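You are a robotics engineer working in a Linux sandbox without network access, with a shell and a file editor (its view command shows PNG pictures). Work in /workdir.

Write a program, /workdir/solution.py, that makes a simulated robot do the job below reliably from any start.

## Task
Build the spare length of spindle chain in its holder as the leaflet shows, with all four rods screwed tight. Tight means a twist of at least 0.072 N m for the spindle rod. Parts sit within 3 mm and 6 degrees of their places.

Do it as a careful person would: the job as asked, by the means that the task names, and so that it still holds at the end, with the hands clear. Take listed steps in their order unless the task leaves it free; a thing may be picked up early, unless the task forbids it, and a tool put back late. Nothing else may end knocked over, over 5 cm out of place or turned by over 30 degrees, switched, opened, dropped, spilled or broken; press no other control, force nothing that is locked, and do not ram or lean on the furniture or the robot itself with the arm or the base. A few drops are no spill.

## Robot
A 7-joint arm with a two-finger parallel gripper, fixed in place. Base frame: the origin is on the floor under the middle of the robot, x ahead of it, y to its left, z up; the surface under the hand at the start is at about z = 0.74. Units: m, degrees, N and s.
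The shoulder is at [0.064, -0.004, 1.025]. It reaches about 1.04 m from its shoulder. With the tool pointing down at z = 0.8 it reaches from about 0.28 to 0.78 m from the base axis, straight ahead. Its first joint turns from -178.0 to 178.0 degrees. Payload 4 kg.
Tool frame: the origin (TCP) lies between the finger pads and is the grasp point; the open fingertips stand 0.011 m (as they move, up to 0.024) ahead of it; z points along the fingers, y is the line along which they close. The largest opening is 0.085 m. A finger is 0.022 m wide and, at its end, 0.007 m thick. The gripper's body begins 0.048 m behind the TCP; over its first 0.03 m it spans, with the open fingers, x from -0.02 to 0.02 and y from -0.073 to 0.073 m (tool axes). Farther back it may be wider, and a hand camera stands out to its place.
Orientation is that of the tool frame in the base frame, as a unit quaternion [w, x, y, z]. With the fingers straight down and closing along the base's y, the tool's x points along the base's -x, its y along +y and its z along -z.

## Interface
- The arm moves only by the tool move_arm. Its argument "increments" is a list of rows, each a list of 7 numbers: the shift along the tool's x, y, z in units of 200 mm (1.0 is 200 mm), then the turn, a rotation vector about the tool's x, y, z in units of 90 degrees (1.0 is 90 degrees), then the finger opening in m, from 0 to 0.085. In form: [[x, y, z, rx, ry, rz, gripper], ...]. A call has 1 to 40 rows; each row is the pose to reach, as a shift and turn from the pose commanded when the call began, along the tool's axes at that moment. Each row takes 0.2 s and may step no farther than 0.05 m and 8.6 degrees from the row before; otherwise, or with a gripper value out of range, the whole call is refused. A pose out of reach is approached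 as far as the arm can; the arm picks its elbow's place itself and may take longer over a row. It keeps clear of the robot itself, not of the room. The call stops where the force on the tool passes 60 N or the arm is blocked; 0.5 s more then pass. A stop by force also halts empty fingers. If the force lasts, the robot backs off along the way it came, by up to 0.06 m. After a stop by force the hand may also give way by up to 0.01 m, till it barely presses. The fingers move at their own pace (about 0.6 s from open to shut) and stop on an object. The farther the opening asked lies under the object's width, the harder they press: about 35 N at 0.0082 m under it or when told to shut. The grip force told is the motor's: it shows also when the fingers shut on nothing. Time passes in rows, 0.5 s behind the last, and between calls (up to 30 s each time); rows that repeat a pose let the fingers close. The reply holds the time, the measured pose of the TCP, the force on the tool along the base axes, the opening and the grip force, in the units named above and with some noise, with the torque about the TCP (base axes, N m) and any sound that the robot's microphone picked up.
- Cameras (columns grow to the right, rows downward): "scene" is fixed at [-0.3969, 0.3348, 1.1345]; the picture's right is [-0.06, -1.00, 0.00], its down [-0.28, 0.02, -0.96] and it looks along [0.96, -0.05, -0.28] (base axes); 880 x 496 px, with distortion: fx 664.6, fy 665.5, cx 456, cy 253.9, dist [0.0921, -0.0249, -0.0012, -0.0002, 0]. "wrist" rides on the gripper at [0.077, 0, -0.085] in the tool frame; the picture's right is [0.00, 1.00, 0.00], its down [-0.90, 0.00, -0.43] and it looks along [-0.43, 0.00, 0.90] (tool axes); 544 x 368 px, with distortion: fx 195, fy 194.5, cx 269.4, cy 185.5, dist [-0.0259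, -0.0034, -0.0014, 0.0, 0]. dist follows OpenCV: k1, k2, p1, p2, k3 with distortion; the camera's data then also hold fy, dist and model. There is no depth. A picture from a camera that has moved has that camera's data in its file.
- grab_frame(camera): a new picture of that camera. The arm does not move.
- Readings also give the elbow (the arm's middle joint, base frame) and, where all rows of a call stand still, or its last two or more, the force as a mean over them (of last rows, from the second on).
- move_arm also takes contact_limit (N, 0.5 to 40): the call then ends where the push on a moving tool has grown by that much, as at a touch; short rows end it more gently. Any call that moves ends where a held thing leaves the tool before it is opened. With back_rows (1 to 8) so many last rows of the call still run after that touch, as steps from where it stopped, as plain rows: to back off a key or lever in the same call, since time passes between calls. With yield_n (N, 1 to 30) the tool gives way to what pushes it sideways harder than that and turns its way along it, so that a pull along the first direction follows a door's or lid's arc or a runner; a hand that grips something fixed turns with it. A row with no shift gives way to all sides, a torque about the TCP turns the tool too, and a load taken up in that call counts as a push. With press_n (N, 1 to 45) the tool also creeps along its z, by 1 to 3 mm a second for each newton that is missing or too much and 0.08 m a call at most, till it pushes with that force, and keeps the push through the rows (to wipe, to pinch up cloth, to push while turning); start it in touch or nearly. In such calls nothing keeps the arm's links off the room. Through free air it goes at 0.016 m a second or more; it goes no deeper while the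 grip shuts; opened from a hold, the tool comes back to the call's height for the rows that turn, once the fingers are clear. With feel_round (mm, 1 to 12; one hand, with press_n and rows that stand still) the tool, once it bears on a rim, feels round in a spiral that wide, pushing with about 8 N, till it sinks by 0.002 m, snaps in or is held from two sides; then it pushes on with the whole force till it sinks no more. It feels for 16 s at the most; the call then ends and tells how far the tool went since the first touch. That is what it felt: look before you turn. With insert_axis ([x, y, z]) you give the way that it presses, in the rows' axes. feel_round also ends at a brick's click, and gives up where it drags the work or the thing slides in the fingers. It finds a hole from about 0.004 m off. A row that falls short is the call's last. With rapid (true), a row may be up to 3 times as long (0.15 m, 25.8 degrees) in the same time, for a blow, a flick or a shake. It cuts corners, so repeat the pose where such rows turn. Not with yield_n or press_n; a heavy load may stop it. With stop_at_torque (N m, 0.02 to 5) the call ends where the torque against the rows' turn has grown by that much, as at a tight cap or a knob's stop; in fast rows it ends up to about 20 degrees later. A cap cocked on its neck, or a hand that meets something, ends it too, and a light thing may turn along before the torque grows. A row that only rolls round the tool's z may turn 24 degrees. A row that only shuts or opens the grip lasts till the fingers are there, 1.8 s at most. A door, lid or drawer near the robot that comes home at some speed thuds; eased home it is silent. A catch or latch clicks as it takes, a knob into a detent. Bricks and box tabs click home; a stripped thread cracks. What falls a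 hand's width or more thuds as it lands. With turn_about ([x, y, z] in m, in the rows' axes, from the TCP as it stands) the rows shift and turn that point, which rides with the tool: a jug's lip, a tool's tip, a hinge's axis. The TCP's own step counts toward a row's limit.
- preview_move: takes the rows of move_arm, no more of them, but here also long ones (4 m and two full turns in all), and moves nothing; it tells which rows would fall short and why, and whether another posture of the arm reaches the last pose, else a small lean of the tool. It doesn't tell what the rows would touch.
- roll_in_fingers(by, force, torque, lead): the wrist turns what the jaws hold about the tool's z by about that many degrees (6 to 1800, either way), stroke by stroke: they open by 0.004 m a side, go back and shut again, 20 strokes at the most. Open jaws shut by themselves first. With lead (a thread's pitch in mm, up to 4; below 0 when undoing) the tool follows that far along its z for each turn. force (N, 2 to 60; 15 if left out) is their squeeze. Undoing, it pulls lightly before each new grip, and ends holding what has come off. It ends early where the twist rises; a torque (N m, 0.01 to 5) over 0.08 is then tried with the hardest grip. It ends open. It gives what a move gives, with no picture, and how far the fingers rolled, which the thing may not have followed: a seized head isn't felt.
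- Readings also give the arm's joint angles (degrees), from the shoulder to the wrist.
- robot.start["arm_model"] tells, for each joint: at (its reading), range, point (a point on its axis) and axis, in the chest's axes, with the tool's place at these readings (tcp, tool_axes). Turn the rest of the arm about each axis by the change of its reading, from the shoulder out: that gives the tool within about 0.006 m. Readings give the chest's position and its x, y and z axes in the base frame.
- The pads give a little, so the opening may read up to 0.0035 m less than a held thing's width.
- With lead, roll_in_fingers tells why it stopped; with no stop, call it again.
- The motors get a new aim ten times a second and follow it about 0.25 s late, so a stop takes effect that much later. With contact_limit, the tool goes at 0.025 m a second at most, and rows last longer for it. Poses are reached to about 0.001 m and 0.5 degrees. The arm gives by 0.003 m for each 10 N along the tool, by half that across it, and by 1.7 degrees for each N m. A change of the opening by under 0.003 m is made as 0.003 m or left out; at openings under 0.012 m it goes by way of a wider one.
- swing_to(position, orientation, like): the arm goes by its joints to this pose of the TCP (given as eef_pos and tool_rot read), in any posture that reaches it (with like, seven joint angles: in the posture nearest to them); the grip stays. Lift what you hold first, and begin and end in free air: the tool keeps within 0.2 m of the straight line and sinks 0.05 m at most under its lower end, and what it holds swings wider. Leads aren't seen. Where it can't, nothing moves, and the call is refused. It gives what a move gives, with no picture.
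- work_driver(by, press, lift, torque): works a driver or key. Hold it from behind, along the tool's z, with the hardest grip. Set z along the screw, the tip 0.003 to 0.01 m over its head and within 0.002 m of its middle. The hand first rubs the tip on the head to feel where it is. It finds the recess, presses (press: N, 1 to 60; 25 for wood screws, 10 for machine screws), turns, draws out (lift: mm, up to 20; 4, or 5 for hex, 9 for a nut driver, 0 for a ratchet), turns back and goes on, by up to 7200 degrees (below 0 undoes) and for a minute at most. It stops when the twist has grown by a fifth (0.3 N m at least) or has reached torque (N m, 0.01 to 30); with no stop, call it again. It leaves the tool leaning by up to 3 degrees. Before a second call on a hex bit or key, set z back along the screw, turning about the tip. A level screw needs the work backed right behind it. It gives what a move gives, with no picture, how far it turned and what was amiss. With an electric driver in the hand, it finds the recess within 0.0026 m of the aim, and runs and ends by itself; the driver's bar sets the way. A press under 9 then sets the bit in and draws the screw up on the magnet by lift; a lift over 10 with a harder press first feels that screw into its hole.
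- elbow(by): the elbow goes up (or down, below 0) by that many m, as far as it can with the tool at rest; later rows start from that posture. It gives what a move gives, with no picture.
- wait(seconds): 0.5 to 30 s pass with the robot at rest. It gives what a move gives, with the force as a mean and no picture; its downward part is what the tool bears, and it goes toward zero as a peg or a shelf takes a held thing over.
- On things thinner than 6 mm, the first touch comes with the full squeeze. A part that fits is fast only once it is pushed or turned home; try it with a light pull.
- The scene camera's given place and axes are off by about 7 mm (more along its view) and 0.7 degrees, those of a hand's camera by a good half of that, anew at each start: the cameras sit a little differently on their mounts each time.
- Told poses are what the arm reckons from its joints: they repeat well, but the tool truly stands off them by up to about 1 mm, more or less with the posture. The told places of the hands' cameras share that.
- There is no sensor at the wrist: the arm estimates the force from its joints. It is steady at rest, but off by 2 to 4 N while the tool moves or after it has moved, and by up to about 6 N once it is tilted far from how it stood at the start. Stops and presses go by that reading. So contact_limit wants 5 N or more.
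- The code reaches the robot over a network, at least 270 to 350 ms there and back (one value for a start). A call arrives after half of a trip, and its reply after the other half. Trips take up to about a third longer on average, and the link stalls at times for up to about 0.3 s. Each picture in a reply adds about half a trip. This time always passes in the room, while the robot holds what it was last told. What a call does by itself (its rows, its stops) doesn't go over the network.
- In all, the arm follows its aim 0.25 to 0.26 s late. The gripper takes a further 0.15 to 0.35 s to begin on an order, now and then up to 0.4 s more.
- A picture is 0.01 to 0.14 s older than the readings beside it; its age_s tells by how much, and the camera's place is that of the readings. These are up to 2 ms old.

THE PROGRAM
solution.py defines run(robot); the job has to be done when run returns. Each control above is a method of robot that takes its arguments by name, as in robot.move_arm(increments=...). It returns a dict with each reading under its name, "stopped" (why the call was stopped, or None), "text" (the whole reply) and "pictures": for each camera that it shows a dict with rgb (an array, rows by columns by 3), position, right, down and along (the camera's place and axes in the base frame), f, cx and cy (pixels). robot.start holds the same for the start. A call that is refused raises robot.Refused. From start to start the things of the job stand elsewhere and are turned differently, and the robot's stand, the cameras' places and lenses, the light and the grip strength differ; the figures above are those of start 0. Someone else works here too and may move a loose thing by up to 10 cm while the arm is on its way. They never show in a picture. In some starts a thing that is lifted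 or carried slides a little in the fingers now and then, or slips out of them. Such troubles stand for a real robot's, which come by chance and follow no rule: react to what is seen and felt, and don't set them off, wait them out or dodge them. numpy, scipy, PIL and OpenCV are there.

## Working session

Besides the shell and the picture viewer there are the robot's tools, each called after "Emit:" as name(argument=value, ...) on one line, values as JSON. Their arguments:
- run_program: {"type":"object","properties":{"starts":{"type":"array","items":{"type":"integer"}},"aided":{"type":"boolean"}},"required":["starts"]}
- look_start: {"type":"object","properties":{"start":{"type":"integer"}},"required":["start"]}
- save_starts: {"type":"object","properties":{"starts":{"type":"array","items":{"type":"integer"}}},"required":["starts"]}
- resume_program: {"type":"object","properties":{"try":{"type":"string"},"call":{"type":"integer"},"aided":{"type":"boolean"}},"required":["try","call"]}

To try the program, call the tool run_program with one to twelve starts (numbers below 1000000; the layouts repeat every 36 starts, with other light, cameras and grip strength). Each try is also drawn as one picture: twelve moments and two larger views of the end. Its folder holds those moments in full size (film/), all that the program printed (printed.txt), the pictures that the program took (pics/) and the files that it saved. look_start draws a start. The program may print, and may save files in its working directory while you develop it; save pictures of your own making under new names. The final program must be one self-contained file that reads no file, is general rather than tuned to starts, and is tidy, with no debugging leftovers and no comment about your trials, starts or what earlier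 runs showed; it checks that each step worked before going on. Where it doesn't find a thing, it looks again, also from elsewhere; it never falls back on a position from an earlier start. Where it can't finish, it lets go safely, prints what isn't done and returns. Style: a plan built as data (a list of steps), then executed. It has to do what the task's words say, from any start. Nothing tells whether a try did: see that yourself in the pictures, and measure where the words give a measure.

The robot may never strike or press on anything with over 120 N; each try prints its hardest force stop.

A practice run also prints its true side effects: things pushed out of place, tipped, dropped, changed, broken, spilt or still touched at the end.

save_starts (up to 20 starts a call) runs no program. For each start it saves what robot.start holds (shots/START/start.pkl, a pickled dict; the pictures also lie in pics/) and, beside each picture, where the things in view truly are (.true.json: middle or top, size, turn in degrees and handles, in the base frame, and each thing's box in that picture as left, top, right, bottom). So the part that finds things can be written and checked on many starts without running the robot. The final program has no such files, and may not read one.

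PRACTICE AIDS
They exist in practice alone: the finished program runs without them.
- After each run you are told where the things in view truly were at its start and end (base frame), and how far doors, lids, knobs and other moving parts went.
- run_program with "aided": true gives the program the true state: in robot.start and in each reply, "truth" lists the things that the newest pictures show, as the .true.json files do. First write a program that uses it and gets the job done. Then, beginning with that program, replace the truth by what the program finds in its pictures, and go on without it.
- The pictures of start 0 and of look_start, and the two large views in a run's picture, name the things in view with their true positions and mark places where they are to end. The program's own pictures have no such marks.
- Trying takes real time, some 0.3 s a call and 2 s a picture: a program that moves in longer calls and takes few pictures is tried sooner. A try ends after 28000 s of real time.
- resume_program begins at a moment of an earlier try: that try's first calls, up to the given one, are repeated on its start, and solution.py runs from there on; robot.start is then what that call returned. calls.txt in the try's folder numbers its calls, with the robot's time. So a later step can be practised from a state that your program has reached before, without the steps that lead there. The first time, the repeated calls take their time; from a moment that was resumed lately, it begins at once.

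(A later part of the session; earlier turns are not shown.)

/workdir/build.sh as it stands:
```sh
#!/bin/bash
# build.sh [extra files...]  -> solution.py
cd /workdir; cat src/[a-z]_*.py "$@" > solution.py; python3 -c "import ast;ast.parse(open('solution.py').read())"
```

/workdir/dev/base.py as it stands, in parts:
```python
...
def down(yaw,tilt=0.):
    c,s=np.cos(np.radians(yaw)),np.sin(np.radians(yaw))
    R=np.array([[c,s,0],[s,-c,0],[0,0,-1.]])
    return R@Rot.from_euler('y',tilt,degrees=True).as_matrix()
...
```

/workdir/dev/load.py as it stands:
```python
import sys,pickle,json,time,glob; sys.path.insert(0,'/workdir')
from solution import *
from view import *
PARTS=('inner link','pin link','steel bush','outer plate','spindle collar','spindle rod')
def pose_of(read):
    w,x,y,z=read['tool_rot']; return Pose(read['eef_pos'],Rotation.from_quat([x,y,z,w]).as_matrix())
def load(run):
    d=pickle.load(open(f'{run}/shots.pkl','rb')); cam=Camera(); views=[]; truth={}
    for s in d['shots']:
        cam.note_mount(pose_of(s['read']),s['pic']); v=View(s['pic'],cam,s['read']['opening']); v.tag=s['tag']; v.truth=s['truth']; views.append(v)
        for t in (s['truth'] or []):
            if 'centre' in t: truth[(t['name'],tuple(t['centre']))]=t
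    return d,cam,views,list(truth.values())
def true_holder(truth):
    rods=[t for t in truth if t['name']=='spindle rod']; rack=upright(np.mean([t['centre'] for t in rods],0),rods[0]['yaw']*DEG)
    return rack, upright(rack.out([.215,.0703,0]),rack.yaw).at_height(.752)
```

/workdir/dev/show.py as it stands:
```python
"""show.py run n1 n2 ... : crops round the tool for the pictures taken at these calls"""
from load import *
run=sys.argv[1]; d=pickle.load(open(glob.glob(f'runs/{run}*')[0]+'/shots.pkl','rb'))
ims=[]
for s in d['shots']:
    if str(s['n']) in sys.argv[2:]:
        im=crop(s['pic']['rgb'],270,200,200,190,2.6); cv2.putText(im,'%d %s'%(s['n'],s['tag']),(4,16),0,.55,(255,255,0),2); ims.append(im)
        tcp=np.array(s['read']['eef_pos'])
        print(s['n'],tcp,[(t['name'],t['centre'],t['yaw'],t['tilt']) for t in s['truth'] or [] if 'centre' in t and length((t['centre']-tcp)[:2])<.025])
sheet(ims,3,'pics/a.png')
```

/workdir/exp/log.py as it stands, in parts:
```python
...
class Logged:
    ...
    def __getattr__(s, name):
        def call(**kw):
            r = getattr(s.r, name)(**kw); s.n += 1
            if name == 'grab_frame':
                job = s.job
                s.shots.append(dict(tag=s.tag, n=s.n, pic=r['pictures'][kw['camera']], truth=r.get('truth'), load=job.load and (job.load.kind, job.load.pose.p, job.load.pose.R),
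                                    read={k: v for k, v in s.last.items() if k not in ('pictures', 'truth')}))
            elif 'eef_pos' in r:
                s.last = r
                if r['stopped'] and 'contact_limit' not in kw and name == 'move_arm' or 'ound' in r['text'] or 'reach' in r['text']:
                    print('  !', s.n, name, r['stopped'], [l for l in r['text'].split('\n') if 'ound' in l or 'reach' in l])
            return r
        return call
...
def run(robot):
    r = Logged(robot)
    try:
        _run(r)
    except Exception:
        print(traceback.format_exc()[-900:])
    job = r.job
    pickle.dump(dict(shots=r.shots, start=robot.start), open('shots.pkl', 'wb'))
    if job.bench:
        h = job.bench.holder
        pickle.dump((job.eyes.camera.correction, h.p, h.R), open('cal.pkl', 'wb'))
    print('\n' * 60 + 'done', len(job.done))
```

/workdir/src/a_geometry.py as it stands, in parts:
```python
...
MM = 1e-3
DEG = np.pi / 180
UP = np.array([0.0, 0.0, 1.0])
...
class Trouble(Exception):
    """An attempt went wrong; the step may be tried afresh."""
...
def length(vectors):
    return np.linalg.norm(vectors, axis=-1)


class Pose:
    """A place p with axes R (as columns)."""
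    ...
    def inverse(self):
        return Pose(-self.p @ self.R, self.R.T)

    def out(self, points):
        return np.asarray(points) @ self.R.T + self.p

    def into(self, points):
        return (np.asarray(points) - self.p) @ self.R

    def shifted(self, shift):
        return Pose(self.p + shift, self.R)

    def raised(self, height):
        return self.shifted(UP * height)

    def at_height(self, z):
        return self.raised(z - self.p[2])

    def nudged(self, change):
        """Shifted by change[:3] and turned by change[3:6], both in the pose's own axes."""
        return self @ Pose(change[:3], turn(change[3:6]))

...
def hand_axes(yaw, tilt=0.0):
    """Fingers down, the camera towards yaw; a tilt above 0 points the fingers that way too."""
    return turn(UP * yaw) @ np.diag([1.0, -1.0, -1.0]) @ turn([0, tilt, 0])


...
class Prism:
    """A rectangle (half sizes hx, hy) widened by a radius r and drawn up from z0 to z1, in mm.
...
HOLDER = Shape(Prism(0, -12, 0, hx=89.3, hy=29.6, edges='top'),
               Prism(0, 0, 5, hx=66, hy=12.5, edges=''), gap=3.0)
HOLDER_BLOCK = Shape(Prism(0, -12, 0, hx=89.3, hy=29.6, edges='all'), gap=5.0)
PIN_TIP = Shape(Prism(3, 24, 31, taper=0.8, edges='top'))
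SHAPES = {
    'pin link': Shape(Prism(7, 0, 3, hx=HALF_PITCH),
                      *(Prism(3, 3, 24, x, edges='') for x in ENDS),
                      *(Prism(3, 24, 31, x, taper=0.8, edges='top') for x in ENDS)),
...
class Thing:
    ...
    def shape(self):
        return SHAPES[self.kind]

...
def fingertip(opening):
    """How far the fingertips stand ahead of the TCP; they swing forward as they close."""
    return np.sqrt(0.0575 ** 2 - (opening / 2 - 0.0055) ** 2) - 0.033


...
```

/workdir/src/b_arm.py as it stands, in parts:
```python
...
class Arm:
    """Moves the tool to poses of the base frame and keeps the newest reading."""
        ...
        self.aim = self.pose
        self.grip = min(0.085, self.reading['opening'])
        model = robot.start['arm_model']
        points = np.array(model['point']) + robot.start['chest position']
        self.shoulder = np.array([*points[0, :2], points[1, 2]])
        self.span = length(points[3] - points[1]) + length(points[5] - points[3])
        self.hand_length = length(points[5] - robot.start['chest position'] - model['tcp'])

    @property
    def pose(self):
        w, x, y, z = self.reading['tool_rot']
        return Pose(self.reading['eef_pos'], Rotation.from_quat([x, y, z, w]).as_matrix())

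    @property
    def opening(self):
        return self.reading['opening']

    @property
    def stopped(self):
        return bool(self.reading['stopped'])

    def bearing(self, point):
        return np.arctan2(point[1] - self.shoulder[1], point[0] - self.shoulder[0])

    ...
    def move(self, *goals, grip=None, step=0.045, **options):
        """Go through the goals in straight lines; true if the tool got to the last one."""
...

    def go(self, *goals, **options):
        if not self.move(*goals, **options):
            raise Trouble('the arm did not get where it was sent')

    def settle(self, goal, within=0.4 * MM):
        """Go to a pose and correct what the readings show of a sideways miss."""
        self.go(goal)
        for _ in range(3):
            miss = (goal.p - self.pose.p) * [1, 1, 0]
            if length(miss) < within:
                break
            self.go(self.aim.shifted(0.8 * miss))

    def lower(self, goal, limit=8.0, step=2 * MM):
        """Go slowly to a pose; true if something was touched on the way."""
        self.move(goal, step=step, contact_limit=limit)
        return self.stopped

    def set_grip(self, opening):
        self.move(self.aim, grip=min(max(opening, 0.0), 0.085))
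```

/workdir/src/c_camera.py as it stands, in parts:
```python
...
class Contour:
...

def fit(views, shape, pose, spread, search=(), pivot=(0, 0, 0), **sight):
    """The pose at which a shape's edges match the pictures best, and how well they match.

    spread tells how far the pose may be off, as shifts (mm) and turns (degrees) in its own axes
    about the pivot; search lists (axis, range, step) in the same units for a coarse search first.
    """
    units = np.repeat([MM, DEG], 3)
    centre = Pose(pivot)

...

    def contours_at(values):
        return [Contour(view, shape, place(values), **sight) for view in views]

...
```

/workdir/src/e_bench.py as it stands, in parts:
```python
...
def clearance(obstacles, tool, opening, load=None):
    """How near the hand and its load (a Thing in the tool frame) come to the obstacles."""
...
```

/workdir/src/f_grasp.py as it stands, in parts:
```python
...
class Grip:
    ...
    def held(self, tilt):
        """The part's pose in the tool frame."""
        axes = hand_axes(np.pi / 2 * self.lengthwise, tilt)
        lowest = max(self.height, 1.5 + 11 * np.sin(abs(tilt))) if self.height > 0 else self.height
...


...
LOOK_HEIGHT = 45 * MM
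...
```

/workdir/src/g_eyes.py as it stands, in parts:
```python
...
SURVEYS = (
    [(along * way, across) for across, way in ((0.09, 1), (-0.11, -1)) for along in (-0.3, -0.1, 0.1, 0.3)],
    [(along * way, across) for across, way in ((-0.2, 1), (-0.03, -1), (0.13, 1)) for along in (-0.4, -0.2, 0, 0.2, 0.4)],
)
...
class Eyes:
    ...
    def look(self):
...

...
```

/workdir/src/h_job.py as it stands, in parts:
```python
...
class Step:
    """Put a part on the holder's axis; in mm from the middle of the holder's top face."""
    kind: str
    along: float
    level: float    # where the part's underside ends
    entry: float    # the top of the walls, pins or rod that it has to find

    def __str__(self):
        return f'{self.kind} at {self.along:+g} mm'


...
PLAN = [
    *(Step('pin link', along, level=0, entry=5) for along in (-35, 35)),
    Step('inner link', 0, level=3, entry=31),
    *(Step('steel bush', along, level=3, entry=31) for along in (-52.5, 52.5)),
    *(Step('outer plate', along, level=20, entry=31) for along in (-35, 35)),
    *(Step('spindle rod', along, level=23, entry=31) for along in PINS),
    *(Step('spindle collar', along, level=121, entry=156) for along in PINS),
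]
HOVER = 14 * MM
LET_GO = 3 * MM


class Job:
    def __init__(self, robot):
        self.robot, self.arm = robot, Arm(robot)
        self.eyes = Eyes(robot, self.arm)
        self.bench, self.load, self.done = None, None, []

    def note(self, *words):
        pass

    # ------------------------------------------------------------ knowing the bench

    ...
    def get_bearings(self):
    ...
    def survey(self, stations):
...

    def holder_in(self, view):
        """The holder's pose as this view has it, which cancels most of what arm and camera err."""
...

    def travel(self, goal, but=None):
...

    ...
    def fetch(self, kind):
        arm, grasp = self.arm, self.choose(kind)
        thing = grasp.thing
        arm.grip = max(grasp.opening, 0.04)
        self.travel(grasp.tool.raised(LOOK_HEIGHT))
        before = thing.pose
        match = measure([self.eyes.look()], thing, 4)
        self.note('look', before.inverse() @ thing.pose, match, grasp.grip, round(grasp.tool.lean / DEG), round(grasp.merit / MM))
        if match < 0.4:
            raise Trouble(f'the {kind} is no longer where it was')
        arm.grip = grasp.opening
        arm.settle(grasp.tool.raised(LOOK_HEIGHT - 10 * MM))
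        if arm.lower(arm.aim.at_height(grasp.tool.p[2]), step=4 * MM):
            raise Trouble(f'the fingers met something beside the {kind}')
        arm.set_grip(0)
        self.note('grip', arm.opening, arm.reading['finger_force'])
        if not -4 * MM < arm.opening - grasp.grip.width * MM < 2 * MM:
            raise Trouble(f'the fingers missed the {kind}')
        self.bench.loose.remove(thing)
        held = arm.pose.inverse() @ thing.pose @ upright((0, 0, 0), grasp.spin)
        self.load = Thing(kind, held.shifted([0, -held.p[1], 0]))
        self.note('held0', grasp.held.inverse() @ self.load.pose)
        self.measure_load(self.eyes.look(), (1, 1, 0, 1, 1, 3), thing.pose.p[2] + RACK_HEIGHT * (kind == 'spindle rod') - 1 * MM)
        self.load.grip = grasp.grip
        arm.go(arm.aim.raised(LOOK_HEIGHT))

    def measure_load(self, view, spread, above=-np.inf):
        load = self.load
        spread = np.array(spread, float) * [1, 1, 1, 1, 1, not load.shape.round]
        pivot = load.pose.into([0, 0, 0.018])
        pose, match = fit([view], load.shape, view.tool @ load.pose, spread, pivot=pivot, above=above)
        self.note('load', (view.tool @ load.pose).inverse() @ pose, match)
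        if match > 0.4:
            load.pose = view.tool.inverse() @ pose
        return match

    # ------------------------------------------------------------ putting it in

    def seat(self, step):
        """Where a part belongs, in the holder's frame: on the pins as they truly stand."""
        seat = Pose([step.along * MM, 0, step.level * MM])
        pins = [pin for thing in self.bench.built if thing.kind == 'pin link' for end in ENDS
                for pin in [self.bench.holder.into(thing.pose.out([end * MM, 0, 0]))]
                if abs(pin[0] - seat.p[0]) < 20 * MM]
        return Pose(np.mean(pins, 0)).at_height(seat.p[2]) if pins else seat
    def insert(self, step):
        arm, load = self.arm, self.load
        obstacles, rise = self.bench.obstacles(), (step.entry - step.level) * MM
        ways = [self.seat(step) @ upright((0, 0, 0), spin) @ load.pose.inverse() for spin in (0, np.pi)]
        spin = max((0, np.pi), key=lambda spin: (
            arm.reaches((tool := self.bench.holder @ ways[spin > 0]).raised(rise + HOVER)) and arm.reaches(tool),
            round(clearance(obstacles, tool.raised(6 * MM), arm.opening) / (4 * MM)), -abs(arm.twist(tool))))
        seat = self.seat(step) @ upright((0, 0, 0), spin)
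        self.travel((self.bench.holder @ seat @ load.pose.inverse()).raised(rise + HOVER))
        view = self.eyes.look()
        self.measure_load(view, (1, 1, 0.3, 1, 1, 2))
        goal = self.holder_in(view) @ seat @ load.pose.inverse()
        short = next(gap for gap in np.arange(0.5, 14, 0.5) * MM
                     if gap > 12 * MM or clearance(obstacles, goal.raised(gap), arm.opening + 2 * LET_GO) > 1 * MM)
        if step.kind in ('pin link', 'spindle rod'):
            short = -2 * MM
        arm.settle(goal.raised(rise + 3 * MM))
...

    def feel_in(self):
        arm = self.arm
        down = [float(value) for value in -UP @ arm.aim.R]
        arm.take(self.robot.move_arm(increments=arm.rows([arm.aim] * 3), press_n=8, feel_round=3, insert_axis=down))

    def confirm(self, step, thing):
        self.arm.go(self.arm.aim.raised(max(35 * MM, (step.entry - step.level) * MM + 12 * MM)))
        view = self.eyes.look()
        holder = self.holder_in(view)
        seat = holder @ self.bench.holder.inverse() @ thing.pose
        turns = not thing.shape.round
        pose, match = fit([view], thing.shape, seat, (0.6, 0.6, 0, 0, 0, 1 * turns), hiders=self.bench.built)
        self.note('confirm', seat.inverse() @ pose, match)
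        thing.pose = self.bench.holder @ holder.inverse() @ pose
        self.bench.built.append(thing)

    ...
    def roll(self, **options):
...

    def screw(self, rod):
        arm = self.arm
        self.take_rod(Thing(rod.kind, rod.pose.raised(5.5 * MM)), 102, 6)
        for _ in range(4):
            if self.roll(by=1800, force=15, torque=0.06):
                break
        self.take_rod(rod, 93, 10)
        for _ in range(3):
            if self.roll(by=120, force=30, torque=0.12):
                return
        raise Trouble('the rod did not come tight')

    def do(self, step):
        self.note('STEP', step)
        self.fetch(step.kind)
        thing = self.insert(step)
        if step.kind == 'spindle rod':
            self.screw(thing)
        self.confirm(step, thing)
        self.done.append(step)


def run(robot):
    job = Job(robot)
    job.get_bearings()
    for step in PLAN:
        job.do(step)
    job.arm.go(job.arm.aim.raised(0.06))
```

View /workdir/pics/a.png

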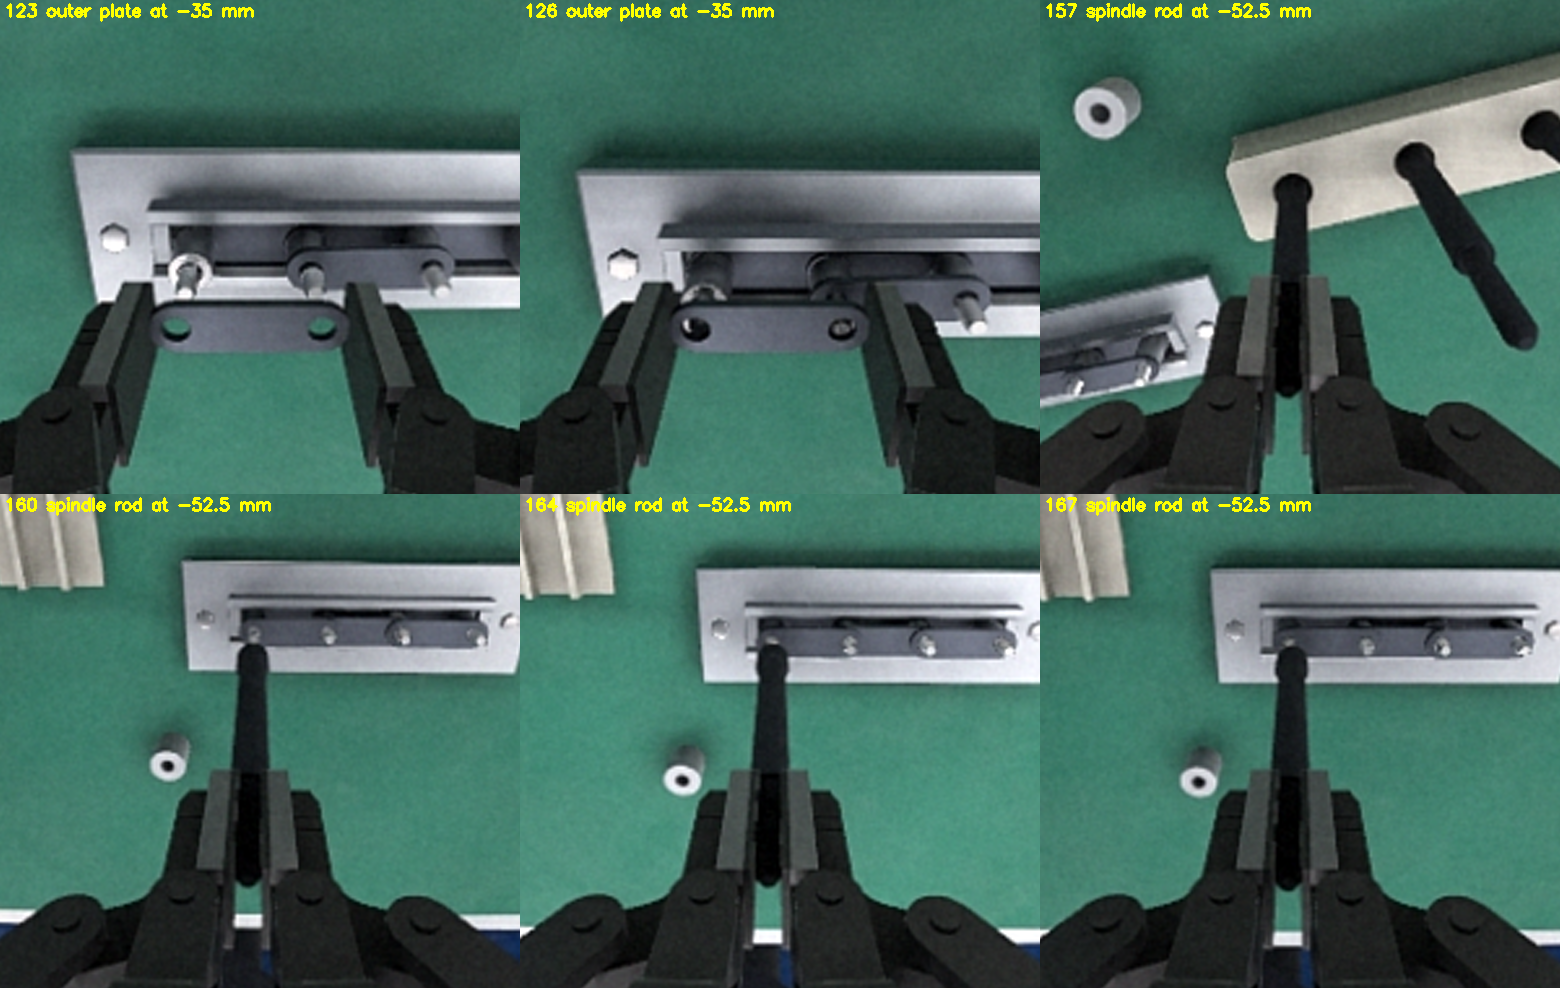

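```bash
cd /workdir && python3 - <<'E'
import pickle,numpy as np
c,p,R=pickle.load(open('runs/013_start1/cal.pkl','rb'))
open('exp/capture.py','w').write(f'''

def run(robot):
    arm=Arm(robot); arm.grip=0.0
    H=Pose({p.tolist()},{R.tolist()})
    pin=H.out([-.0525,0,0]); R=hand_axes(arm.pose.yaw); 
    for off in (3.6,3.0,2.5,2.0,1.5,1.0,0):
        g=Pose(pin-R[:,0]*off*MM,R).at_height(.9145)
        arm.go(arm.aim.at_height(.9145)); arm.settle(g)
        t=arm.lower(arm.aim.at_height(.899))
        r=robot.grab_frame(camera='wrist')
        rod=[(x['centre'],x['tilt']) for x in r['truth'] if x['name']=='spindle rod' and x['centre'][2]>.83]
        print(off,t,(g.into(arm.pose.p)/MM).round(1),arm.pose.p[2],arm.reading['ft_force'],rod,[l for l in arm.reading['text'].split('\\n') if 'ound' in l])
        if rod[0][0][2]<.8485: break
    for k in range(3):
        arm.go(arm.aim.raised(.004)); r=robot.grab_frame(camera='wrist')
        print('up',arm.pose.p[2],arm.reading['ft_force'],[(x['name'],x['centre'][2],x['tilt']) for x in r['truth'] if 'centre' in x and length((x['centre']-pin)[:2])<.06])
''')
E
./build.sh exp/capture.py
```

```text
(no output)
```

Emit:
resume_program(try="runs/013_start1", call=159, aided=true)

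```text
start 1: the program ran to its end; ended at 329 s after 37 calls; force stops 0; side effects: ch rod is still touched; picture: runs/014_start1/film.png
truly, at the start (base frame, m): inner link middle [0.479, 0.373, 0.748], turned 10.0 degrees; pin link middle [0.538, 0.317, 0.755], turned 77.0 degrees; steel bush middle [0.262, 0.216, 0.748], turned -68.0 degrees; outer plate middle [0.394, 0.437, 0.754], turned -46.0 degrees; pin link middle [0.305, 0.479, 0.755], turned -106.0 degrees; steel bush middle [0.513, 0.114, 0.748], turned -53.0 degrees; outer plate middle [0.416, 0.458, 0.754], turned -45.0 degrees; spindle collar middle [0.648, -0.018, 0.751], turned -118.0 degrees; spindle collar middle [0.337, 0.299, 0.751], turned -5.0 degrees; spindle collar middle [0.607, 0.314, 0.751], turned -77.0 degrees; spindle collar middle [0.63, 0.038, 0.751], turned 98.0 degrees; spindle rod middle [0.621, 0.235, 0.811], turned 135.0 degrees; spindle rod middle [0.655, 0.201, 0.811], turned 135.0 degrees; spindle rod middle [0.689, 0.167, 0.811], turned 135.0 degrees; spindle rod middle [0.723, 0.133, 0.811], turned 135.0 degrees
truly, at the end (base frame, m): inner link middle [0.47, 0.286, 0.774], turned -44.0 degrees; pin link middle [0.495, 0.262, 0.767], turned 136.0 degrees; steel bush middle [0.507, 0.25, 0.763], turned -157.0 degrees; outer plate middle [0.445, 0.31, 0.786], turned -45.0 degrees; pin link middle [0.444, 0.311, 0.779], turned -45.0 degrees; steel bush middle [0.432, 0.323, 0.775], turned -107.0 degrees; outer plate middle [0.495, 0.261, 0.78], turned -45.0 degrees; spindle collar middle [0.648, -0.018, 0.751], turned -118.0 degrees; spindle collar middle [0.337, 0.299, 0.751], turned -5.0 degrees; spindle collar middle [0.607, 0.314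, 0.751], turned -77.0 degrees; spindle collar middle [0.63, 0.038, 0.751], turned 98.0 degrees; spindle rod middle [0.432, 0.323, 0.859], turned 150.0 degrees; spindle rod middle [0.655, 0.201, 0.811], turned 135.0 degrees; spindle rod middle [0.689, 0.167, 0.811], turned 135.0 degrees; spindle rod middle [0.723, 0.133, 0.811], turned 135.0 degrees; leaflet middle [0.76, 0.397, 0.873], turned -39.0 degrees
3.6 True [ 0.5 -0.3  3.9] 0.9106 [-0.2, -1.2, 1.8] [([0.43, 0.322, 0.849], 0)] []
3.0 True [0.6 0.5 4. ] 0.9105 [-0.1, -0.8, 1.6] [([0.431, 0.322, 0.849], 0)] []
2.5 True [0.1 0.5 4.1] 0.9104 [1.2, 0.3, -0.6] [([0.432, 0.322, 0.849], 0)] []
2.0 True [ 0.7 -0.   4. ] 0.9105 [-1.9, -0.5, 2.1] [([0.432, 0.323, 0.849], 0)] []
1.5 True [ 0.4 -0.1  6.2] 0.9083 [0.1, 1.6, 0.8] [([0.432, 0.324, 0.847], 0)] []
up 0.9123 [0.3, 0.3, -2.8] [('inner link', 0.767, 4), ('outer plate', 0.778, 2), ('pin link', 0.771, 0), ('steel bush', 0.767, 0), ('spindle rod', 0.851, 0)]
up 0.9163 [-0.4, 0.3, -2.2] [('inner link', 0.771, 4), ('outer plate', 0.782, 2), ('pin link', 0.775, 0), ('steel bush', 0.771, 0), ('spindle rod', 0.855, 0)]
up 0.9204 [-1.5, 1.0, -2.2] [('inner link', 0.775, 4), ('outer plate', 0.786, 2), ('pin link', 0.779, 0), ('steel bush', 0.775, 0), ('spindle rod', 0.859, 0)]
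```

```bash
cd /workdir
python3 - <<'E'
p='src/c_camera.py'; s=open(p).read()
old=s[s.index("def fit("):s.index("    def contours_at(values):")]
new='''def fit(views, shape, pose, spread, search=(), frame=None, **sight):
    """The pose at which a shape's edges match the pictures best, and how well they match.

    spread tells how far the pose may be off, as shifts (mm) and turns (degrees) in its own axes
    or those of frame; search lists (axis, range, step) in the same units for a coarse search first.
    """
    units, frame = np.repeat([MM, DEG], 3), frame or pose
    within = frame.inverse() @ pose

    def place(values):
        return frame.nudged(values) @ within

'''
s=s.replace(old,new)
open(p,'w').write(s)

p='src/a_geometry.py'; s=open(p).read()
s=s.replace("""               Prism(0, 0, 5, hx=66, hy=12.5, edges=''), gap=3.0)""","""               Prism(0, 0, 5, hx=66, hy=12.5, edges=''),
               Prism(0, 0.3, 5, hx=60.3, hy=7.5, edges='', hole=True), gap=3.0)""")
s=s.replace("SHAPES = {\n","SHAPES = {\n    'holder': HOLDER,\n")
open(p,'w').write(s)

p='src/h_job.py'; s=open(p).read()
old=s[s.index("        self.note('held0'"):s.index("    # ------------------------------------------------------------ putting it in")]
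new='''        self.note('held0', grasp.held.inverse() @ self.load.pose)
        self.load.grip = grasp.grip
        if kind != 'spindle rod':
            self.measure_load(self.eyes.look(), (1, 0.5, 0, 0, 0, 3))
        arm.go(arm.aim.raised(LOOK_HEIGHT))

    def measure_load(self, view, spread, search=()):
        """Fit the held part; the spread is in level axes with x across the pads and z down."""
        load, tool = self.load, view.tool
        spread = np.array(spread, float) * [1, 1, 1, 1, 1, not load.shape.round]
        frame = Pose(tool.out([0, 0, fingertip(self.arm.opening) - 8 * MM]),
                     hand_axes(np.arctan2(tool.R[0, 1], -tool.R[1, 1])))
        before = tool @ load.pose
        pose, match = fit([view], load.shape, before, spread, search, frame)
        self.note('load', frame.inverse() @ pose @ before.inverse() @ frame, match)
        if match > 0.4:
            load.pose = tool.inverse() @ pose
        return match

'''
s=s.replace(old,new)
old=s[s.index("        self.travel((self.bench.holder @ seat @ load.pose"):s.index("    def feel_in(")]
new='''        hover = (self.bench.holder @ seat @ load.pose.inverse()).raised(rise + HOVER)
        rod = step.kind == 'spindle rod'
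        back = -hover.R[:, 0] * [1, 1, 0] / length(hover.R[:2, 0])
        self.travel(hover.shifted(back * 14 * MM * rod))
        view = self.eyes.look()
        if rod:
            self.measure_load(view, (0.3, 0.3, 0, 0.5, 3, 0), ((4, 6, 0.4),))
        else:
            self.measure_load(view, (1, 0.4, 0.3, 0.5, 1, 2), ((0, 2, 0.5),))
        target = self.holder_in(view) @ seat
        if rod:
            self.catch_thread(seat, target, rise, back)
        else:
            self.slip_on(step, target, rise)
        self.eyes.look()
        thing = Thing(step.kind, self.bench.holder @ seat)
        arm.set_grip(load.grip.width * MM + 2 * LET_GO)
        self.load = None
        return thing

    def slip_on(self, step, target, rise):
        arm, goal, obstacles = self.arm, target @ self.load.pose.inverse(), self.bench.obstacles()
        short = next(gap for gap in np.arange(0.5, 14, 0.5) * MM
                     if gap > 12 * MM or clearance(obstacles, goal.raised(gap), arm.opening + 2 * LET_GO) > 1 * MM)
        if step.kind == 'pin link':
            short = -3 * MM
        arm.settle(goal.raised(rise + 1.5 * MM))
        touched = arm.lower(arm.aim.at_height(goal.p[2] + short))
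        self.note('lowered', touched, 'short', short / MM, goal.inverse() @ arm.pose)
        if touched and arm.pose.p[2] - goal.p[2] > max(short, 0) + 1.3 * MM:
            self.eyes.look()
            self.feel_in()
            self.note('felt', goal.inverse() @ arm.pose, arm.reading['stopped'])
            if arm.pose.p[2] - goal.p[2] > max(short, 0) + 1.3 * MM:
                arm.lower(arm.aim.at_height(goal.p[2] + short))
                self.note('lowered', goal.inverse() @ arm.pose)

    def catch_thread(self, seat, target, rise, back):
        """Touch the pin's tip beside the rod's bore; a rod that has caught the thread sits lower."""
        arm, load = self.arm, self.load
        beside = (target @ load.pose.inverse()).raised(rise).shifted(back * 4.5 * MM)
        arm.settle(beside.raised(8 * MM))
        if not arm.lower(arm.aim.at_height(beside.p[2] - 6 * MM)):
            raise Trouble('the rod missed its pin')
        self.note('tip', beside.inverse() @ arm.pose)
        load.pose = arm.pose.inverse() @ (arm.pose @ load.pose).at_height(target.p[2] + rise)
        view = self.eyes.look()
        self.measure_load(view, (0.3, 0.3, 0, 0.5, 2, 0), ((4, 2, 0.25),))
        on_tip = (self.holder_in(view) @ seat @ load.pose.inverse()).raised(rise)
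        arm.go(arm.aim.raised(2 * MM))
        for x, y in PROBES:
            arm.settle(on_tip.shifted([x, y, 2 * MM]))
            arm.lower(arm.aim.at_height(on_tip.p[2] - 6 * MM))
            self.note('probe', x, y, on_tip.inverse() @ arm.pose)
            if arm.pose.p[2] < on_tip.p[2] - 1.2 * MM:
                return
            arm.go(arm.aim.raised(2 * MM))
        raise Trouble('the rod did not catch its thread')

'''
s=s.replace(old,new)
s=s.replace("LET_GO = 3 * MM\n","LET_GO = 3 * MM\nPROBES = [(0, 0)] + [(radius * MM * np.cos(angle), radius * MM * np.sin(angle))\n                     for radius, count in ((1.7, 6), (3.3, 11)) for angle in np.arange(count) * 2 * np.pi / count]\n")
s=s.replace("hiders=self.bench.built)\n        self.note('confirm'","hiders=self.bench.built + [Thing('holder', holder)])\n        self.note('confirm'")
s=s.replace("""            if self.roll(by=1800, force=15, torque=0.06):
                break
""","""            if self.roll(by=1800, force=15, torque=0.06):
                break
            if 'hold nothing' in arm.reading['text']:
                raise Trouble('the rod is gone')
""")
open(p,'w').write(s)
p='exp/log.py'; s=open(p).read()
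s=s.replace("""                if r['stopped'] and 'contact_limit' not in kw and name == 'move_arm' or 'ound' in r['text'] or 'reach' in r['text']:
                    print('  !', s.n, name, r['stopped'], [l for l in r['text'].split('\\n') if 'ound' in l or 'reach' in l])""",
"""                if r['stopped'] and 'contact_limit' not in kw and 'press_n' not in kw and name == 'move_arm' or 'sound' in r['text'] or 'reach' in r['text']:
                    print('  !', s.n, name, r['stopped'], [l for l in r['text'].split('\\n') if 'sound' in l or 'reach' in l])""")
s=s.replace("print('\\n' * 60 + 'done', len(job.done))","print(' ' * 3200 + '\\ndone', len(job.done))")
open(p,'w').write(s)
E
./build.sh exp/log.py
```

```text
(no output)
```

Emit:
run_program(starts=[1,6], aided=true)

```text
start 1: the program ran to its end; ended at 207 s after 109 calls; force stops 0; side effects: none; picture: runs/015_start1/film.png
truly, at the start (base frame, m): inner link middle [0.479, 0.373, 0.748], turned 10.0 degrees; pin link middle [0.538, 0.317, 0.755], turned 77.0 degrees; steel bush middle [0.262, 0.216, 0.748], turned -68.0 degrees; outer plate middle [0.394, 0.437, 0.754], turned -46.0 degrees; pin link middle [0.305, 0.479, 0.755], turned -106.0 degrees; steel bush middle [0.513, 0.114, 0.748], turned -53.0 degrees; outer plate middle [0.416, 0.458, 0.754], turned -45.0 degrees; spindle collar middle [0.648, -0.018, 0.751], turned -118.0 degrees; spindle collar middle [0.337, 0.299, 0.751], turned -5.0 degrees; spindle collar middle [0.607, 0.314, 0.751], turned -77.0 degrees; spindle collar middle [0.63, 0.038, 0.751], turned 98.0 degrees; spindle rod middle [0.621, 0.235, 0.811], turned 135.0 degrees; spindle rod middle [0.655, 0.201, 0.811], turned 135.0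 degrees; spindle rod middle [0.689, 0.167, 0.811], turned 135.0 degrees; spindle rod middle [0.723, 0.133, 0.811], turned 135.0 degrees
truly, at the end (base frame, m): inner link middle [0.47, 0.286, 0.763], turned -44.0 degrees; pin link middle [0.495, 0.262, 0.767], turned 135.0 degrees; steel bush middle [0.456, 0.241, 0.748], turned -128.0 degrees; outer plate middle [0.394, 0.437, 0.754], turned -46.0 degrees; pin link middle [0.445, 0.311, 0.767], turned -45.0 degrees; steel bush middle [0.433, 0.323, 0.763], turned -113.0 degrees; outer plate middle [0.416, 0.458, 0.754], turned -45.0 degrees; spindle collar middle [0.648, -0.018, 0.751], turned -118.0 degrees; spindle collar middle [0.337, 0.299, 0.751], turned -5.0 degrees; spindle collar middle [0.607, 0.314, 0.751], turned -77.0 degrees; spindle collar middle [0.63, 0.038, 0.751], turned 98.0 degrees; spindle rod middle [0.621, 0.235, 0.811], turned 135.0 degrees; spindle rod middle [0.655, 0.201, 0.811], turned 135.0 degrees; leaflet middle [0.76, 0.397, 0.873], turned -39.0 degrees; sample cover middle [0.803, 0.025, 0.755], turned 45.0 degrees
                                                                                                                                                                                                                                                                                                                                                                                                                                                                                                                                                                                                                                                                                                                                                                                                                                                                                                                                                                                                                                                                                                                                                                                                                                                                                                                       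                                                                                                                                                                                                                                                                                                                                                                                                                                                                                                                                                                                                                                                                                                                                                                                                                                                                                                                                                                                                                                                                                                                                                                                                                                                                     
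done 4

start 6: the program ran to its end; ended at 139 s after 67 calls; force stops 0; side effects: none; picture: runs/015_start6/film.png
truly, at the start (base frame, m): inner link middle [0.414, 0.549, 0.748], turned -101.0 degrees; pin link middle [0.402, 0.422, 0.755], turned 176.0 degrees; steel bush middle [0.669, 0.362, 0.748], turned -118.0 degrees; outer plate middle [0.489, 0.461, 0.754], turned -45.0 degrees; pin link middle [0.341, 0.373, 0.755], turned -167.0 degrees; steel bush middle [0.439, 0.361, 0.748], turned -15.0 degrees; outer plate middle [0.522, 0.494, 0.754], turned -45.0 degrees; spindle collar middle [0.543, 0.258, 0.751], turned 25.0 degrees; spindle collar middle [0.437, 0.183, 0.751], turned 38.0 degrees; spindle collar middle [0.62, 0.173, 0.751], turned -141.0 degrees; spindle collar middle [0.749, 0.153, 0.751], turned 90.0 degrees; spindle rod middle [0.727, 0.27, 0.811], turned 135.0 degrees; spindle rod middle [0.761, 0.236, 0.811], turned 135.0 degrees; spindle rod middle [0.795, 0.202, 0.811], turned 135.0 degrees; spindle rod middle [0.829, 0.168, 0.811], turned 135.0 degrees
truly, at the end (base frame, m): inner link middle [0.414, 0.549, 0.748], turned -101.0 degrees; pin link middle [0.552, 0.347, 0.767], turned 135.0 degrees; steel bush middle [0.669, 0.362, 0.748], turned -118.0 degrees; outer plate middle [0.489, 0.461, 0.754], turned -45.0 degrees; pin link middle [0.601, 0.297, 0.767], turned 135.0 degrees; steel bush middle [0.439, 0.361, 0.748], turned -15.0 degrees; outer plate middle [0.522, 0.494, 0.754], turned -45.0 degrees; spindle collar middle [0.543, 0.258, 0.751], turned 25.0 degrees; spindle collar middle [0.437, 0.183, 0.751], turned 38.0 degrees; spindle collar middle [0.62, 0.173, 0.751], turned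 -141.0 degrees; spindle collar middle [0.749, 0.153, 0.751], turned 90.0 degrees; spindle rod middle [0.727, 0.27, 0.811], turned 135.0 degrees; spindle rod middle [0.761, 0.236, 0.811], turned 135.0 degrees; spindle rod middle [0.795, 0.202, 0.811], turned 135.0 degrees; spindle rod middle [0.829, 0.168, 0.811], turned 135.0 degrees; leaflet middle [0.811, 0.406, 0.873], turned -43.0 degrees
                                                                                                                                                                                                                                                                                                                                                                                                                                                                                                                                                                                                                                                                                                                                                                                                                                                                                                                                                                                                                                                                                                                                                                                                                                                                                                                                                                                                                                                                                                                                                                                                                                                                                                                                                                                                                                                                                                                                                                                                                                                                                   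                                                                                                                                                                                                                                                                                                                                                                                                                                                                                                         
done 1
```

```bash
cd /workdir; sed -i "s/print(' ' \* 3200 + '\\\\ndone'/print('\\\\n' * 3100 + 'done'/" exp/log.py; tail -2 exp/log.py; for s in 1 6; do grep -v '^ *$' runs/015_start$s/printed.txt | tail -24 | cut -c1-190; done
```

```text
        pickle.dump((job.eyes.camera.correction, h.p, h.R), open('cal.pkl', 'wb'))
    print('\n' * 3100 + 'done', len(job.done))
  102 look [-0.2 -0.0 0.0|0.0 0.0 0.0] 1 Grip(width=13, height=6, lengthwise=False, aside=0.0) 0 12
  106 grip 0.0119 32.6
  106 held0 [-0.4 0.0 0.0|0.1 0.2 0.1]
  107 load [-0.5 -0.4 0.0|-0.0 -0.0 -0.0] 1
  ! 109 move_arm stopped in row 13: the held thing left the tool; the commanded pose is now the measured one []
Traceback (most recent call last):
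  File "solution.py", line 1325, in run
    _run(r)
    ~~~~^^^
  File "solution.py", line 1290, in run
    job.do(step)
    ~~~~~~^^^^^^
  File "solution.py", line 1279, in do
    thing = self.insert(step)
  File "solution.py", line 1170, in insert
    self.travel(hover.shifted(back * 14 * MM * rod))
    ~~~~~~~~~~~^^^^^^^^^^^^^^^^^^^^^^^^^^^^^^^^^^^^^
  File "solution.py", line 1098, in travel
    self.arm.go(*route(self.arm, self.bench.obstacles(but), goal, self.load))
    ~~~~~~~~~~~^^^^^^^^^^^^^^^^^^^^^^^^^^^^^^^^^^^^^^^^^^^^^^^^^^^^^^^^^^^^^^
  File "solution.py", line 330, in go
    raise Trouble('the arm did not get where it was sent')
<run_path>.Trouble: the arm did not get where it was sent
done 4
  55 grip 0.0408 31.8
  55 held0 [0.0 0.7 0.2|-0.0 -0.2 -0.1]
  56 load [0.5 -0.3 0.0|0.0 0.0 -2.0] 0.8632
  59 load [-0.3 0.1 0.0|0.1 0.5 -0.2] 1
  59 holder [-0.1 0.2 0.0|0.0 0.0 -0.0] 1
  62 lowered True short -3 [-0.0 -0.6 -2.0|0.1 0.1 -0.1]
  64 felt [-0.8 -0.7 1.4|-1.0 1.3 2.4] None
Traceback (most recent call last):
  File "solution.py", line 1325, in run
    _run(r)
    ~~~~^^^
  File "solution.py", line 1290, in run
    job.do(step)
    ~~~~~~^^^^^^
  File "solution.py", line 1282, in do
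    self.confirm(step, thing)
    ~~~~~~~~~~~~^^^^^^^^^^^^^
  File "solution.py", line 1232, in confirm
    self.arm.go(self.arm.aim.raised(max(35 * MM, (step.entry - step.level) * MM + 12 * MM)))
    ~~~~~~~~~~~^^^^^^^^^^^^^^^^^^^^^^^^^^^^^^^^^^^^^^^^^^^^^^^^^^^^^^^^^^^^^^^^^^^^^^^^^^^^^
  File "solution.py", line 330, in go
    raise Trouble('the arm did not get where it was sent')
<run_path>.Trouble: the arm did not get where it was sent
done 1
```

```bash
cd /workdir && grep -v '^ *$' runs/015_start6/printed.txt | head -16 | cut -c1-150; tail -8 runs/015_start6/calls.txt; cd dev; python3 show.py 015_start6 56 59 63 65; python3 - <<'E'
import pickle
d=pickle.load(open('runs/015_start6/shots.pkl','rb'))
print(d['shots'][-1]['read']['text'])
E
```

```text
 29 STEP pin link at -35 mm
  31 look [0.4 -0.4 0.0|0.0 0.0 -0.2] 0.8262 Grip(width=41, height=10, lengthwise=True, aside=0.0) 0 12
  37 grip 0.0408 31.5
  37 held0 [-0.0 -0.2 0.2|0.1 -0.1 0.1]
  38 load [-0.7 -0.2 0.0|0.0 -0.0 0.4] 0.9411
  41 load [-0.3 -0.1 0.1|0.0 0.2 -0.4] 1
  41 holder [-0.2 -0.2 0.0|0.0 0.0 -0.2] 1
  43 lowered False short -3 [-0.2 -0.0 -0.0|-0.0 0.5 -0.1]
  47 holder [-0.1 0.1 0.0|0.0 0.0 -0.2] 1
  47 confirm [0.7 0.1 0.0|0.0 0.0 0.2] 0.7924
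 47 STEP pin link at +35 mm
  49 look [0.5 -1.8 0.0|0.0 0.0 -1.7] 0.579 Grip(width=41, height=10, lengthwise=True, aside=0.0) 0 12
  55 grip 0.0408 31.8
  55 held0 [0.0 0.7 0.2|-0.0 -0.2 -0.1]
  56 load [0.5 -0.3 0.0|0.0 0.0 -2.0] 0.8632
  59 load [-0.3 0.1 0.0|0.1 0.5 -0.2] 1
60 114.8 s move_arm
61 115.8 s move_arm
62 117.7 s move_arm
63 118.1 s grab_frame
64 135.6 s move_arm
65 135.9 s grab_frame
66 138.0 s move_arm
67 139.0 s move_arm
56 [0.3405 0.3697 0.7724] [('pin link', [0.34, 0.372, 0.756], -167.0, 0)]
59 [0.5995 0.2943 0.8031] [('pin link', [0.601, 0.296, 0.787], 135.0, 0)]
63 [0.5993 0.2959 0.7864] [('pin link', [0.601, 0.298, 0.77], 135.0, 1)]
65 [0.5987 0.2954 0.783 ] [('pin link', [0.601, 0.297, 0.768], 135.0, 1)]
time_s: 135.6
eef_pos: [0.5987, 0.2954, 0.783]
tool_rot: [0.005, 0.938, 0.345, 0.009]
ft_force: [-0.6, -12.3, 12.5]
mean force: [-1.97, -2.6, 7.42]
torque: [0.11, -0.13, -0.08]
opening: 0.0408
finger_force: 31.9
joint angles: [35.3, 55.5, 13.2, 68.2, -12.2, 56.6, 19.3]
elbow: [0.347, 0.196, 1.2619]
joints allow a turn about the tool's z of: [220.0, -190.0]
the tool went since the first touch: [-0.0009, -0.0002, -0.0035]
chest position: [-0.0001, -0.0002, 1.0248]
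chest axes: [[1.0, 0.0, 0.0002], [0.0, 1.0, 0.0003], [-0.0002, -0.0003, 1.0]]
```

View /workdir/pics/a.png

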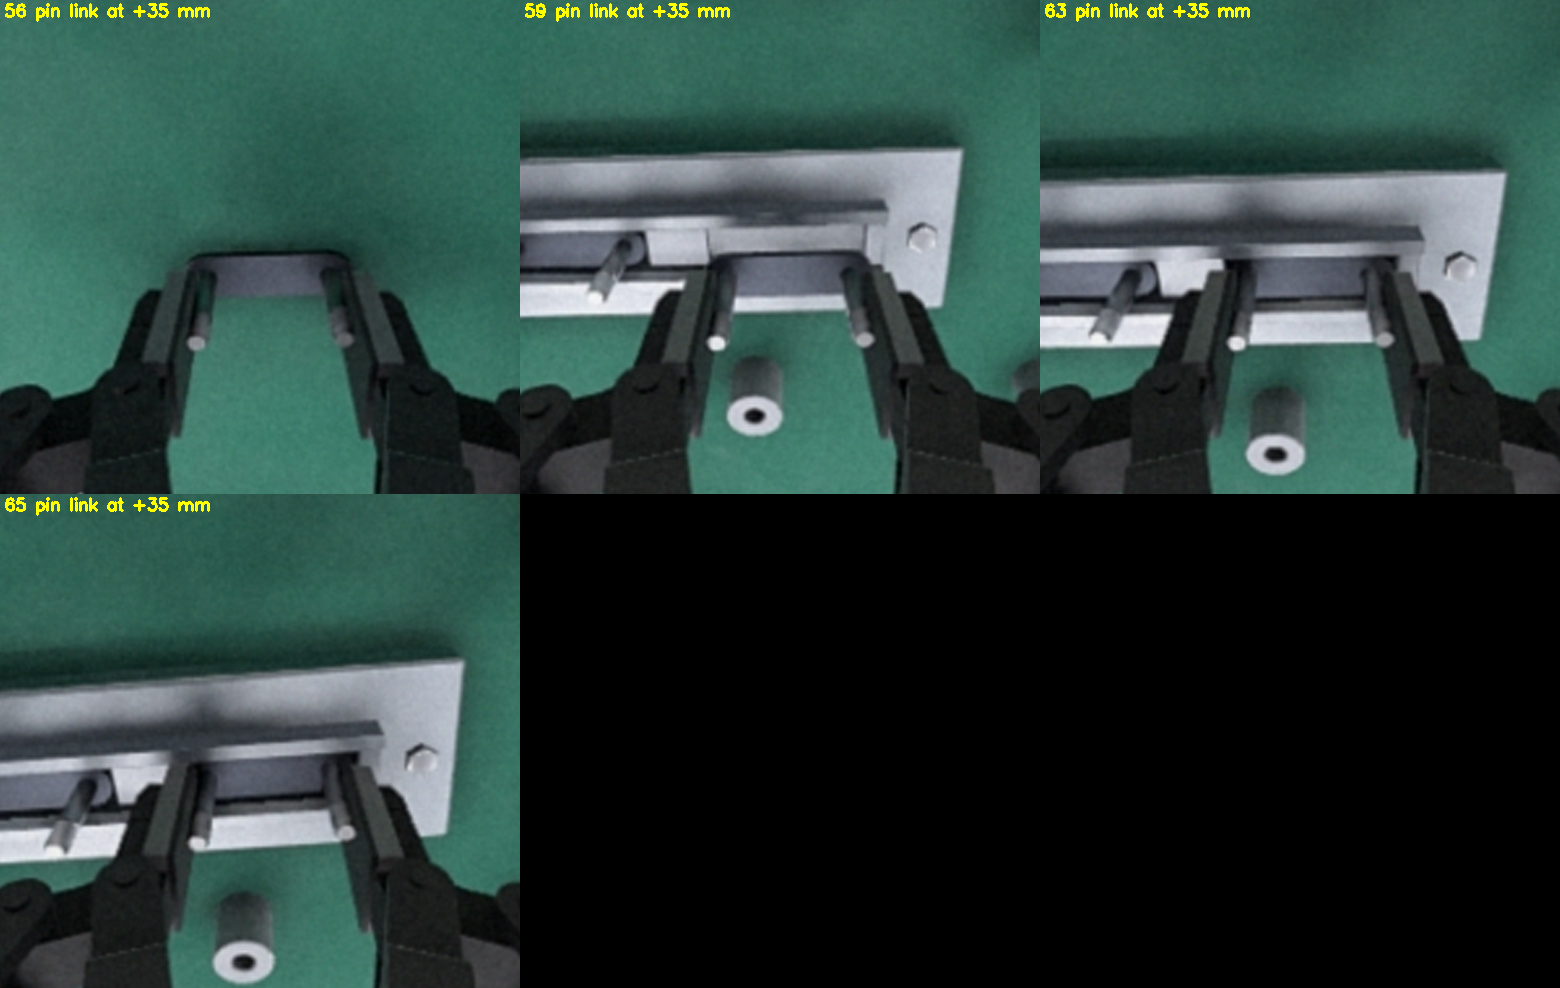

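```bash
cd /workdir && python3 - <<'E'
p='src/b_arm.py'; s=open(p).read()
old=s[s.index("    def go(self"):s.index("    def settle(")]
new='''    def go(self, *goals, **options):
        if not (self.move(*goals, **options) or not self.stopped and self.nearly_at(goals[-1])
                and self.move(goals[-1], **options)):
            raise Trouble(self.reading['stopped'] or 'the arm did not get where it was sent')

    def nearly_at(self, pose):
        return length(self.pose.p - pose.p) < 15 * MM

'''
s=s.replace(old,new)
s=s.replace("within=0.4 * MM","within=0.3 * MM")
s=s.replace("""        self.move(goal, step=step, contact_limit=limit)
        return self.stopped
""","""        self.move(goal, step=step, contact_limit=limit)
        if self.lost_load:
            raise Trouble(self.reading['stopped'])
        return self.stopped
""")
s=s.replace("""    def bearing(self""","""    @property
    def lost_load(self):
        return 'left the tool' in (self.reading['stopped'] or '')

    def bearing(self""")
open(p,'w').write(s)

p='src/h_job.py'; s=open(p).read()
old=s[s.index("    def slip_on("):s.index("    def confirm(")]
new='''    def slip_on(self, step, target, rise):
        arm, goal, obstacles = self.arm, target @ self.load.pose.inverse(), self.bench.obstacles()
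        short = next(gap for gap in np.arange(0.5, 14, 0.5) * MM
                     if gap > 12 * MM or clearance(obstacles, goal.raised(gap), arm.opening + 2 * LET_GO) > 1 * MM)
        if step.kind == 'pin link':
            self.probe(goal.raised(rise), rise + 4 * MM, rise - 1.3 * MM, step.play)
        else:
            self.probe(goal.raised(rise), rise - short, min(rise - short - 1.5 * MM, 6 * MM), step.play)

    def catch_thread(self, step, seat, target, rise, back):
        """Touch the pin's tip beside the rod's bore; a rod that has caught the thread sits lower."""
        arm, load = self.arm, self.load
        beside = (target @ load.pose.inverse()).raised(rise).shifted(back * 4.5 * MM)
        arm.settle(beside.raised(8 * MM))
        if not arm.lower(arm.aim.at_height(beside.p[2] - 6 * MM)):
            raise Trouble('the rod missed its pin')
        self.note('tip', beside.inverse() @ arm.pose)
        load.pose = arm.pose.inverse() @ (arm.pose @ load.pose).at_height(target.p[2] + rise)
        view = self.eyes.look()
        self.measure_load(view, (0.3, 0.3, 0, 0.5, 2, 0), ((4, 2, 0.25),))
        arm.go(arm.aim.raised(4 * MM))
        self.probe((self.holder_in(view) @ seat @ load.pose.inverse()).raised(rise), 7 * MM, 1.2 * MM, step.play)

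    def probe(self, entry, depth, enough, play):
        """Lower the part by depth from its entry, there and round about, until it sinks enough."""
        arm = self.arm
        for x, y in PROBES * play * MM:
            arm.settle(entry.shifted(self.bench.holder.R @ [x, y, 1.5 * MM]))
            touched = arm.lower(arm.aim.at_height(entry.p[2] - depth))
            self.note('probe', x / MM, y / MM, touched, entry.inverse() @ arm.pose)
            if entry.p[2] - arm.pose.p[2] > enough:
                return
            self.eyes.look()
            arm.go(arm.aim.at_height(entry.p[2] + 4 * MM))
        raise Trouble(f'the {self.load.kind} did not go in')

'''
s=s.replace(old,new)
s=s.replace("self.catch_thread(seat, target, rise, back)","self.catch_thread(step, seat, target, rise, back)")
s=s.replace(s[s.index("PROBES = ["):s.index("\n\nclass Job")],"PROBES = np.array([(0, 0)] + [(radius * np.cos(angle), radius * np.sin(angle)) for radius, count in ((1.3, 6), (2.5, 12))\n                              for angle in np.arange(count) * 2 * np.pi / count])\n")
s=s.replace("rod that it has to find\n","rod that it has to find\n    play: float     # how far off it may be and still go in\n")
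s=s.replace("level=0, entry=5)","level=0, entry=5, play=0.6)").replace("entry=31)","entry=31, play=1.2)").replace("entry=156)","entry=156, play=2.2)")
old=s[s.index("    def do(self"):]
new='''    def do(self, step):
        for attempt in range(4):
            try:
                self.note('STEP', step)
                self.fetch(step.kind)
                thing = self.insert(step)
                if step.kind == 'spindle rod':
                    self.screw(thing)
                self.confirm(step, thing)
                self.done.append(step)
                return
            except Trouble as trouble:
                print(f'{step}: {trouble}')
                self.eyes.look()
                if self.load and not self.arm.lost_load:
                    raise
                self.load = None
                self.survey(SURVEYS[attempt % 2])
                if attempt and 'within reach' in str(trouble):
                    raise


def run(robot):
    job = Job(robot)
    job.get_bearings()
    for step in PLAN:
        job.do(step)
    job.arm.go(job.arm.aim.raised(0.06))
'''
s=s.replace(old,new)
open(p,'w').write(s)
p='exp/log.py'; s=open(p).read()
s=s.replace("print(traceback.format_exc()[-900:])","import sys; print(traceback.format_exc()[-900:] if not isinstance(sys.exc_info()[1], Trouble) else 'GAVE UP')")
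open(p,'w').write(s)
E
./build.sh exp/log.py
```

```text
(no output)
```

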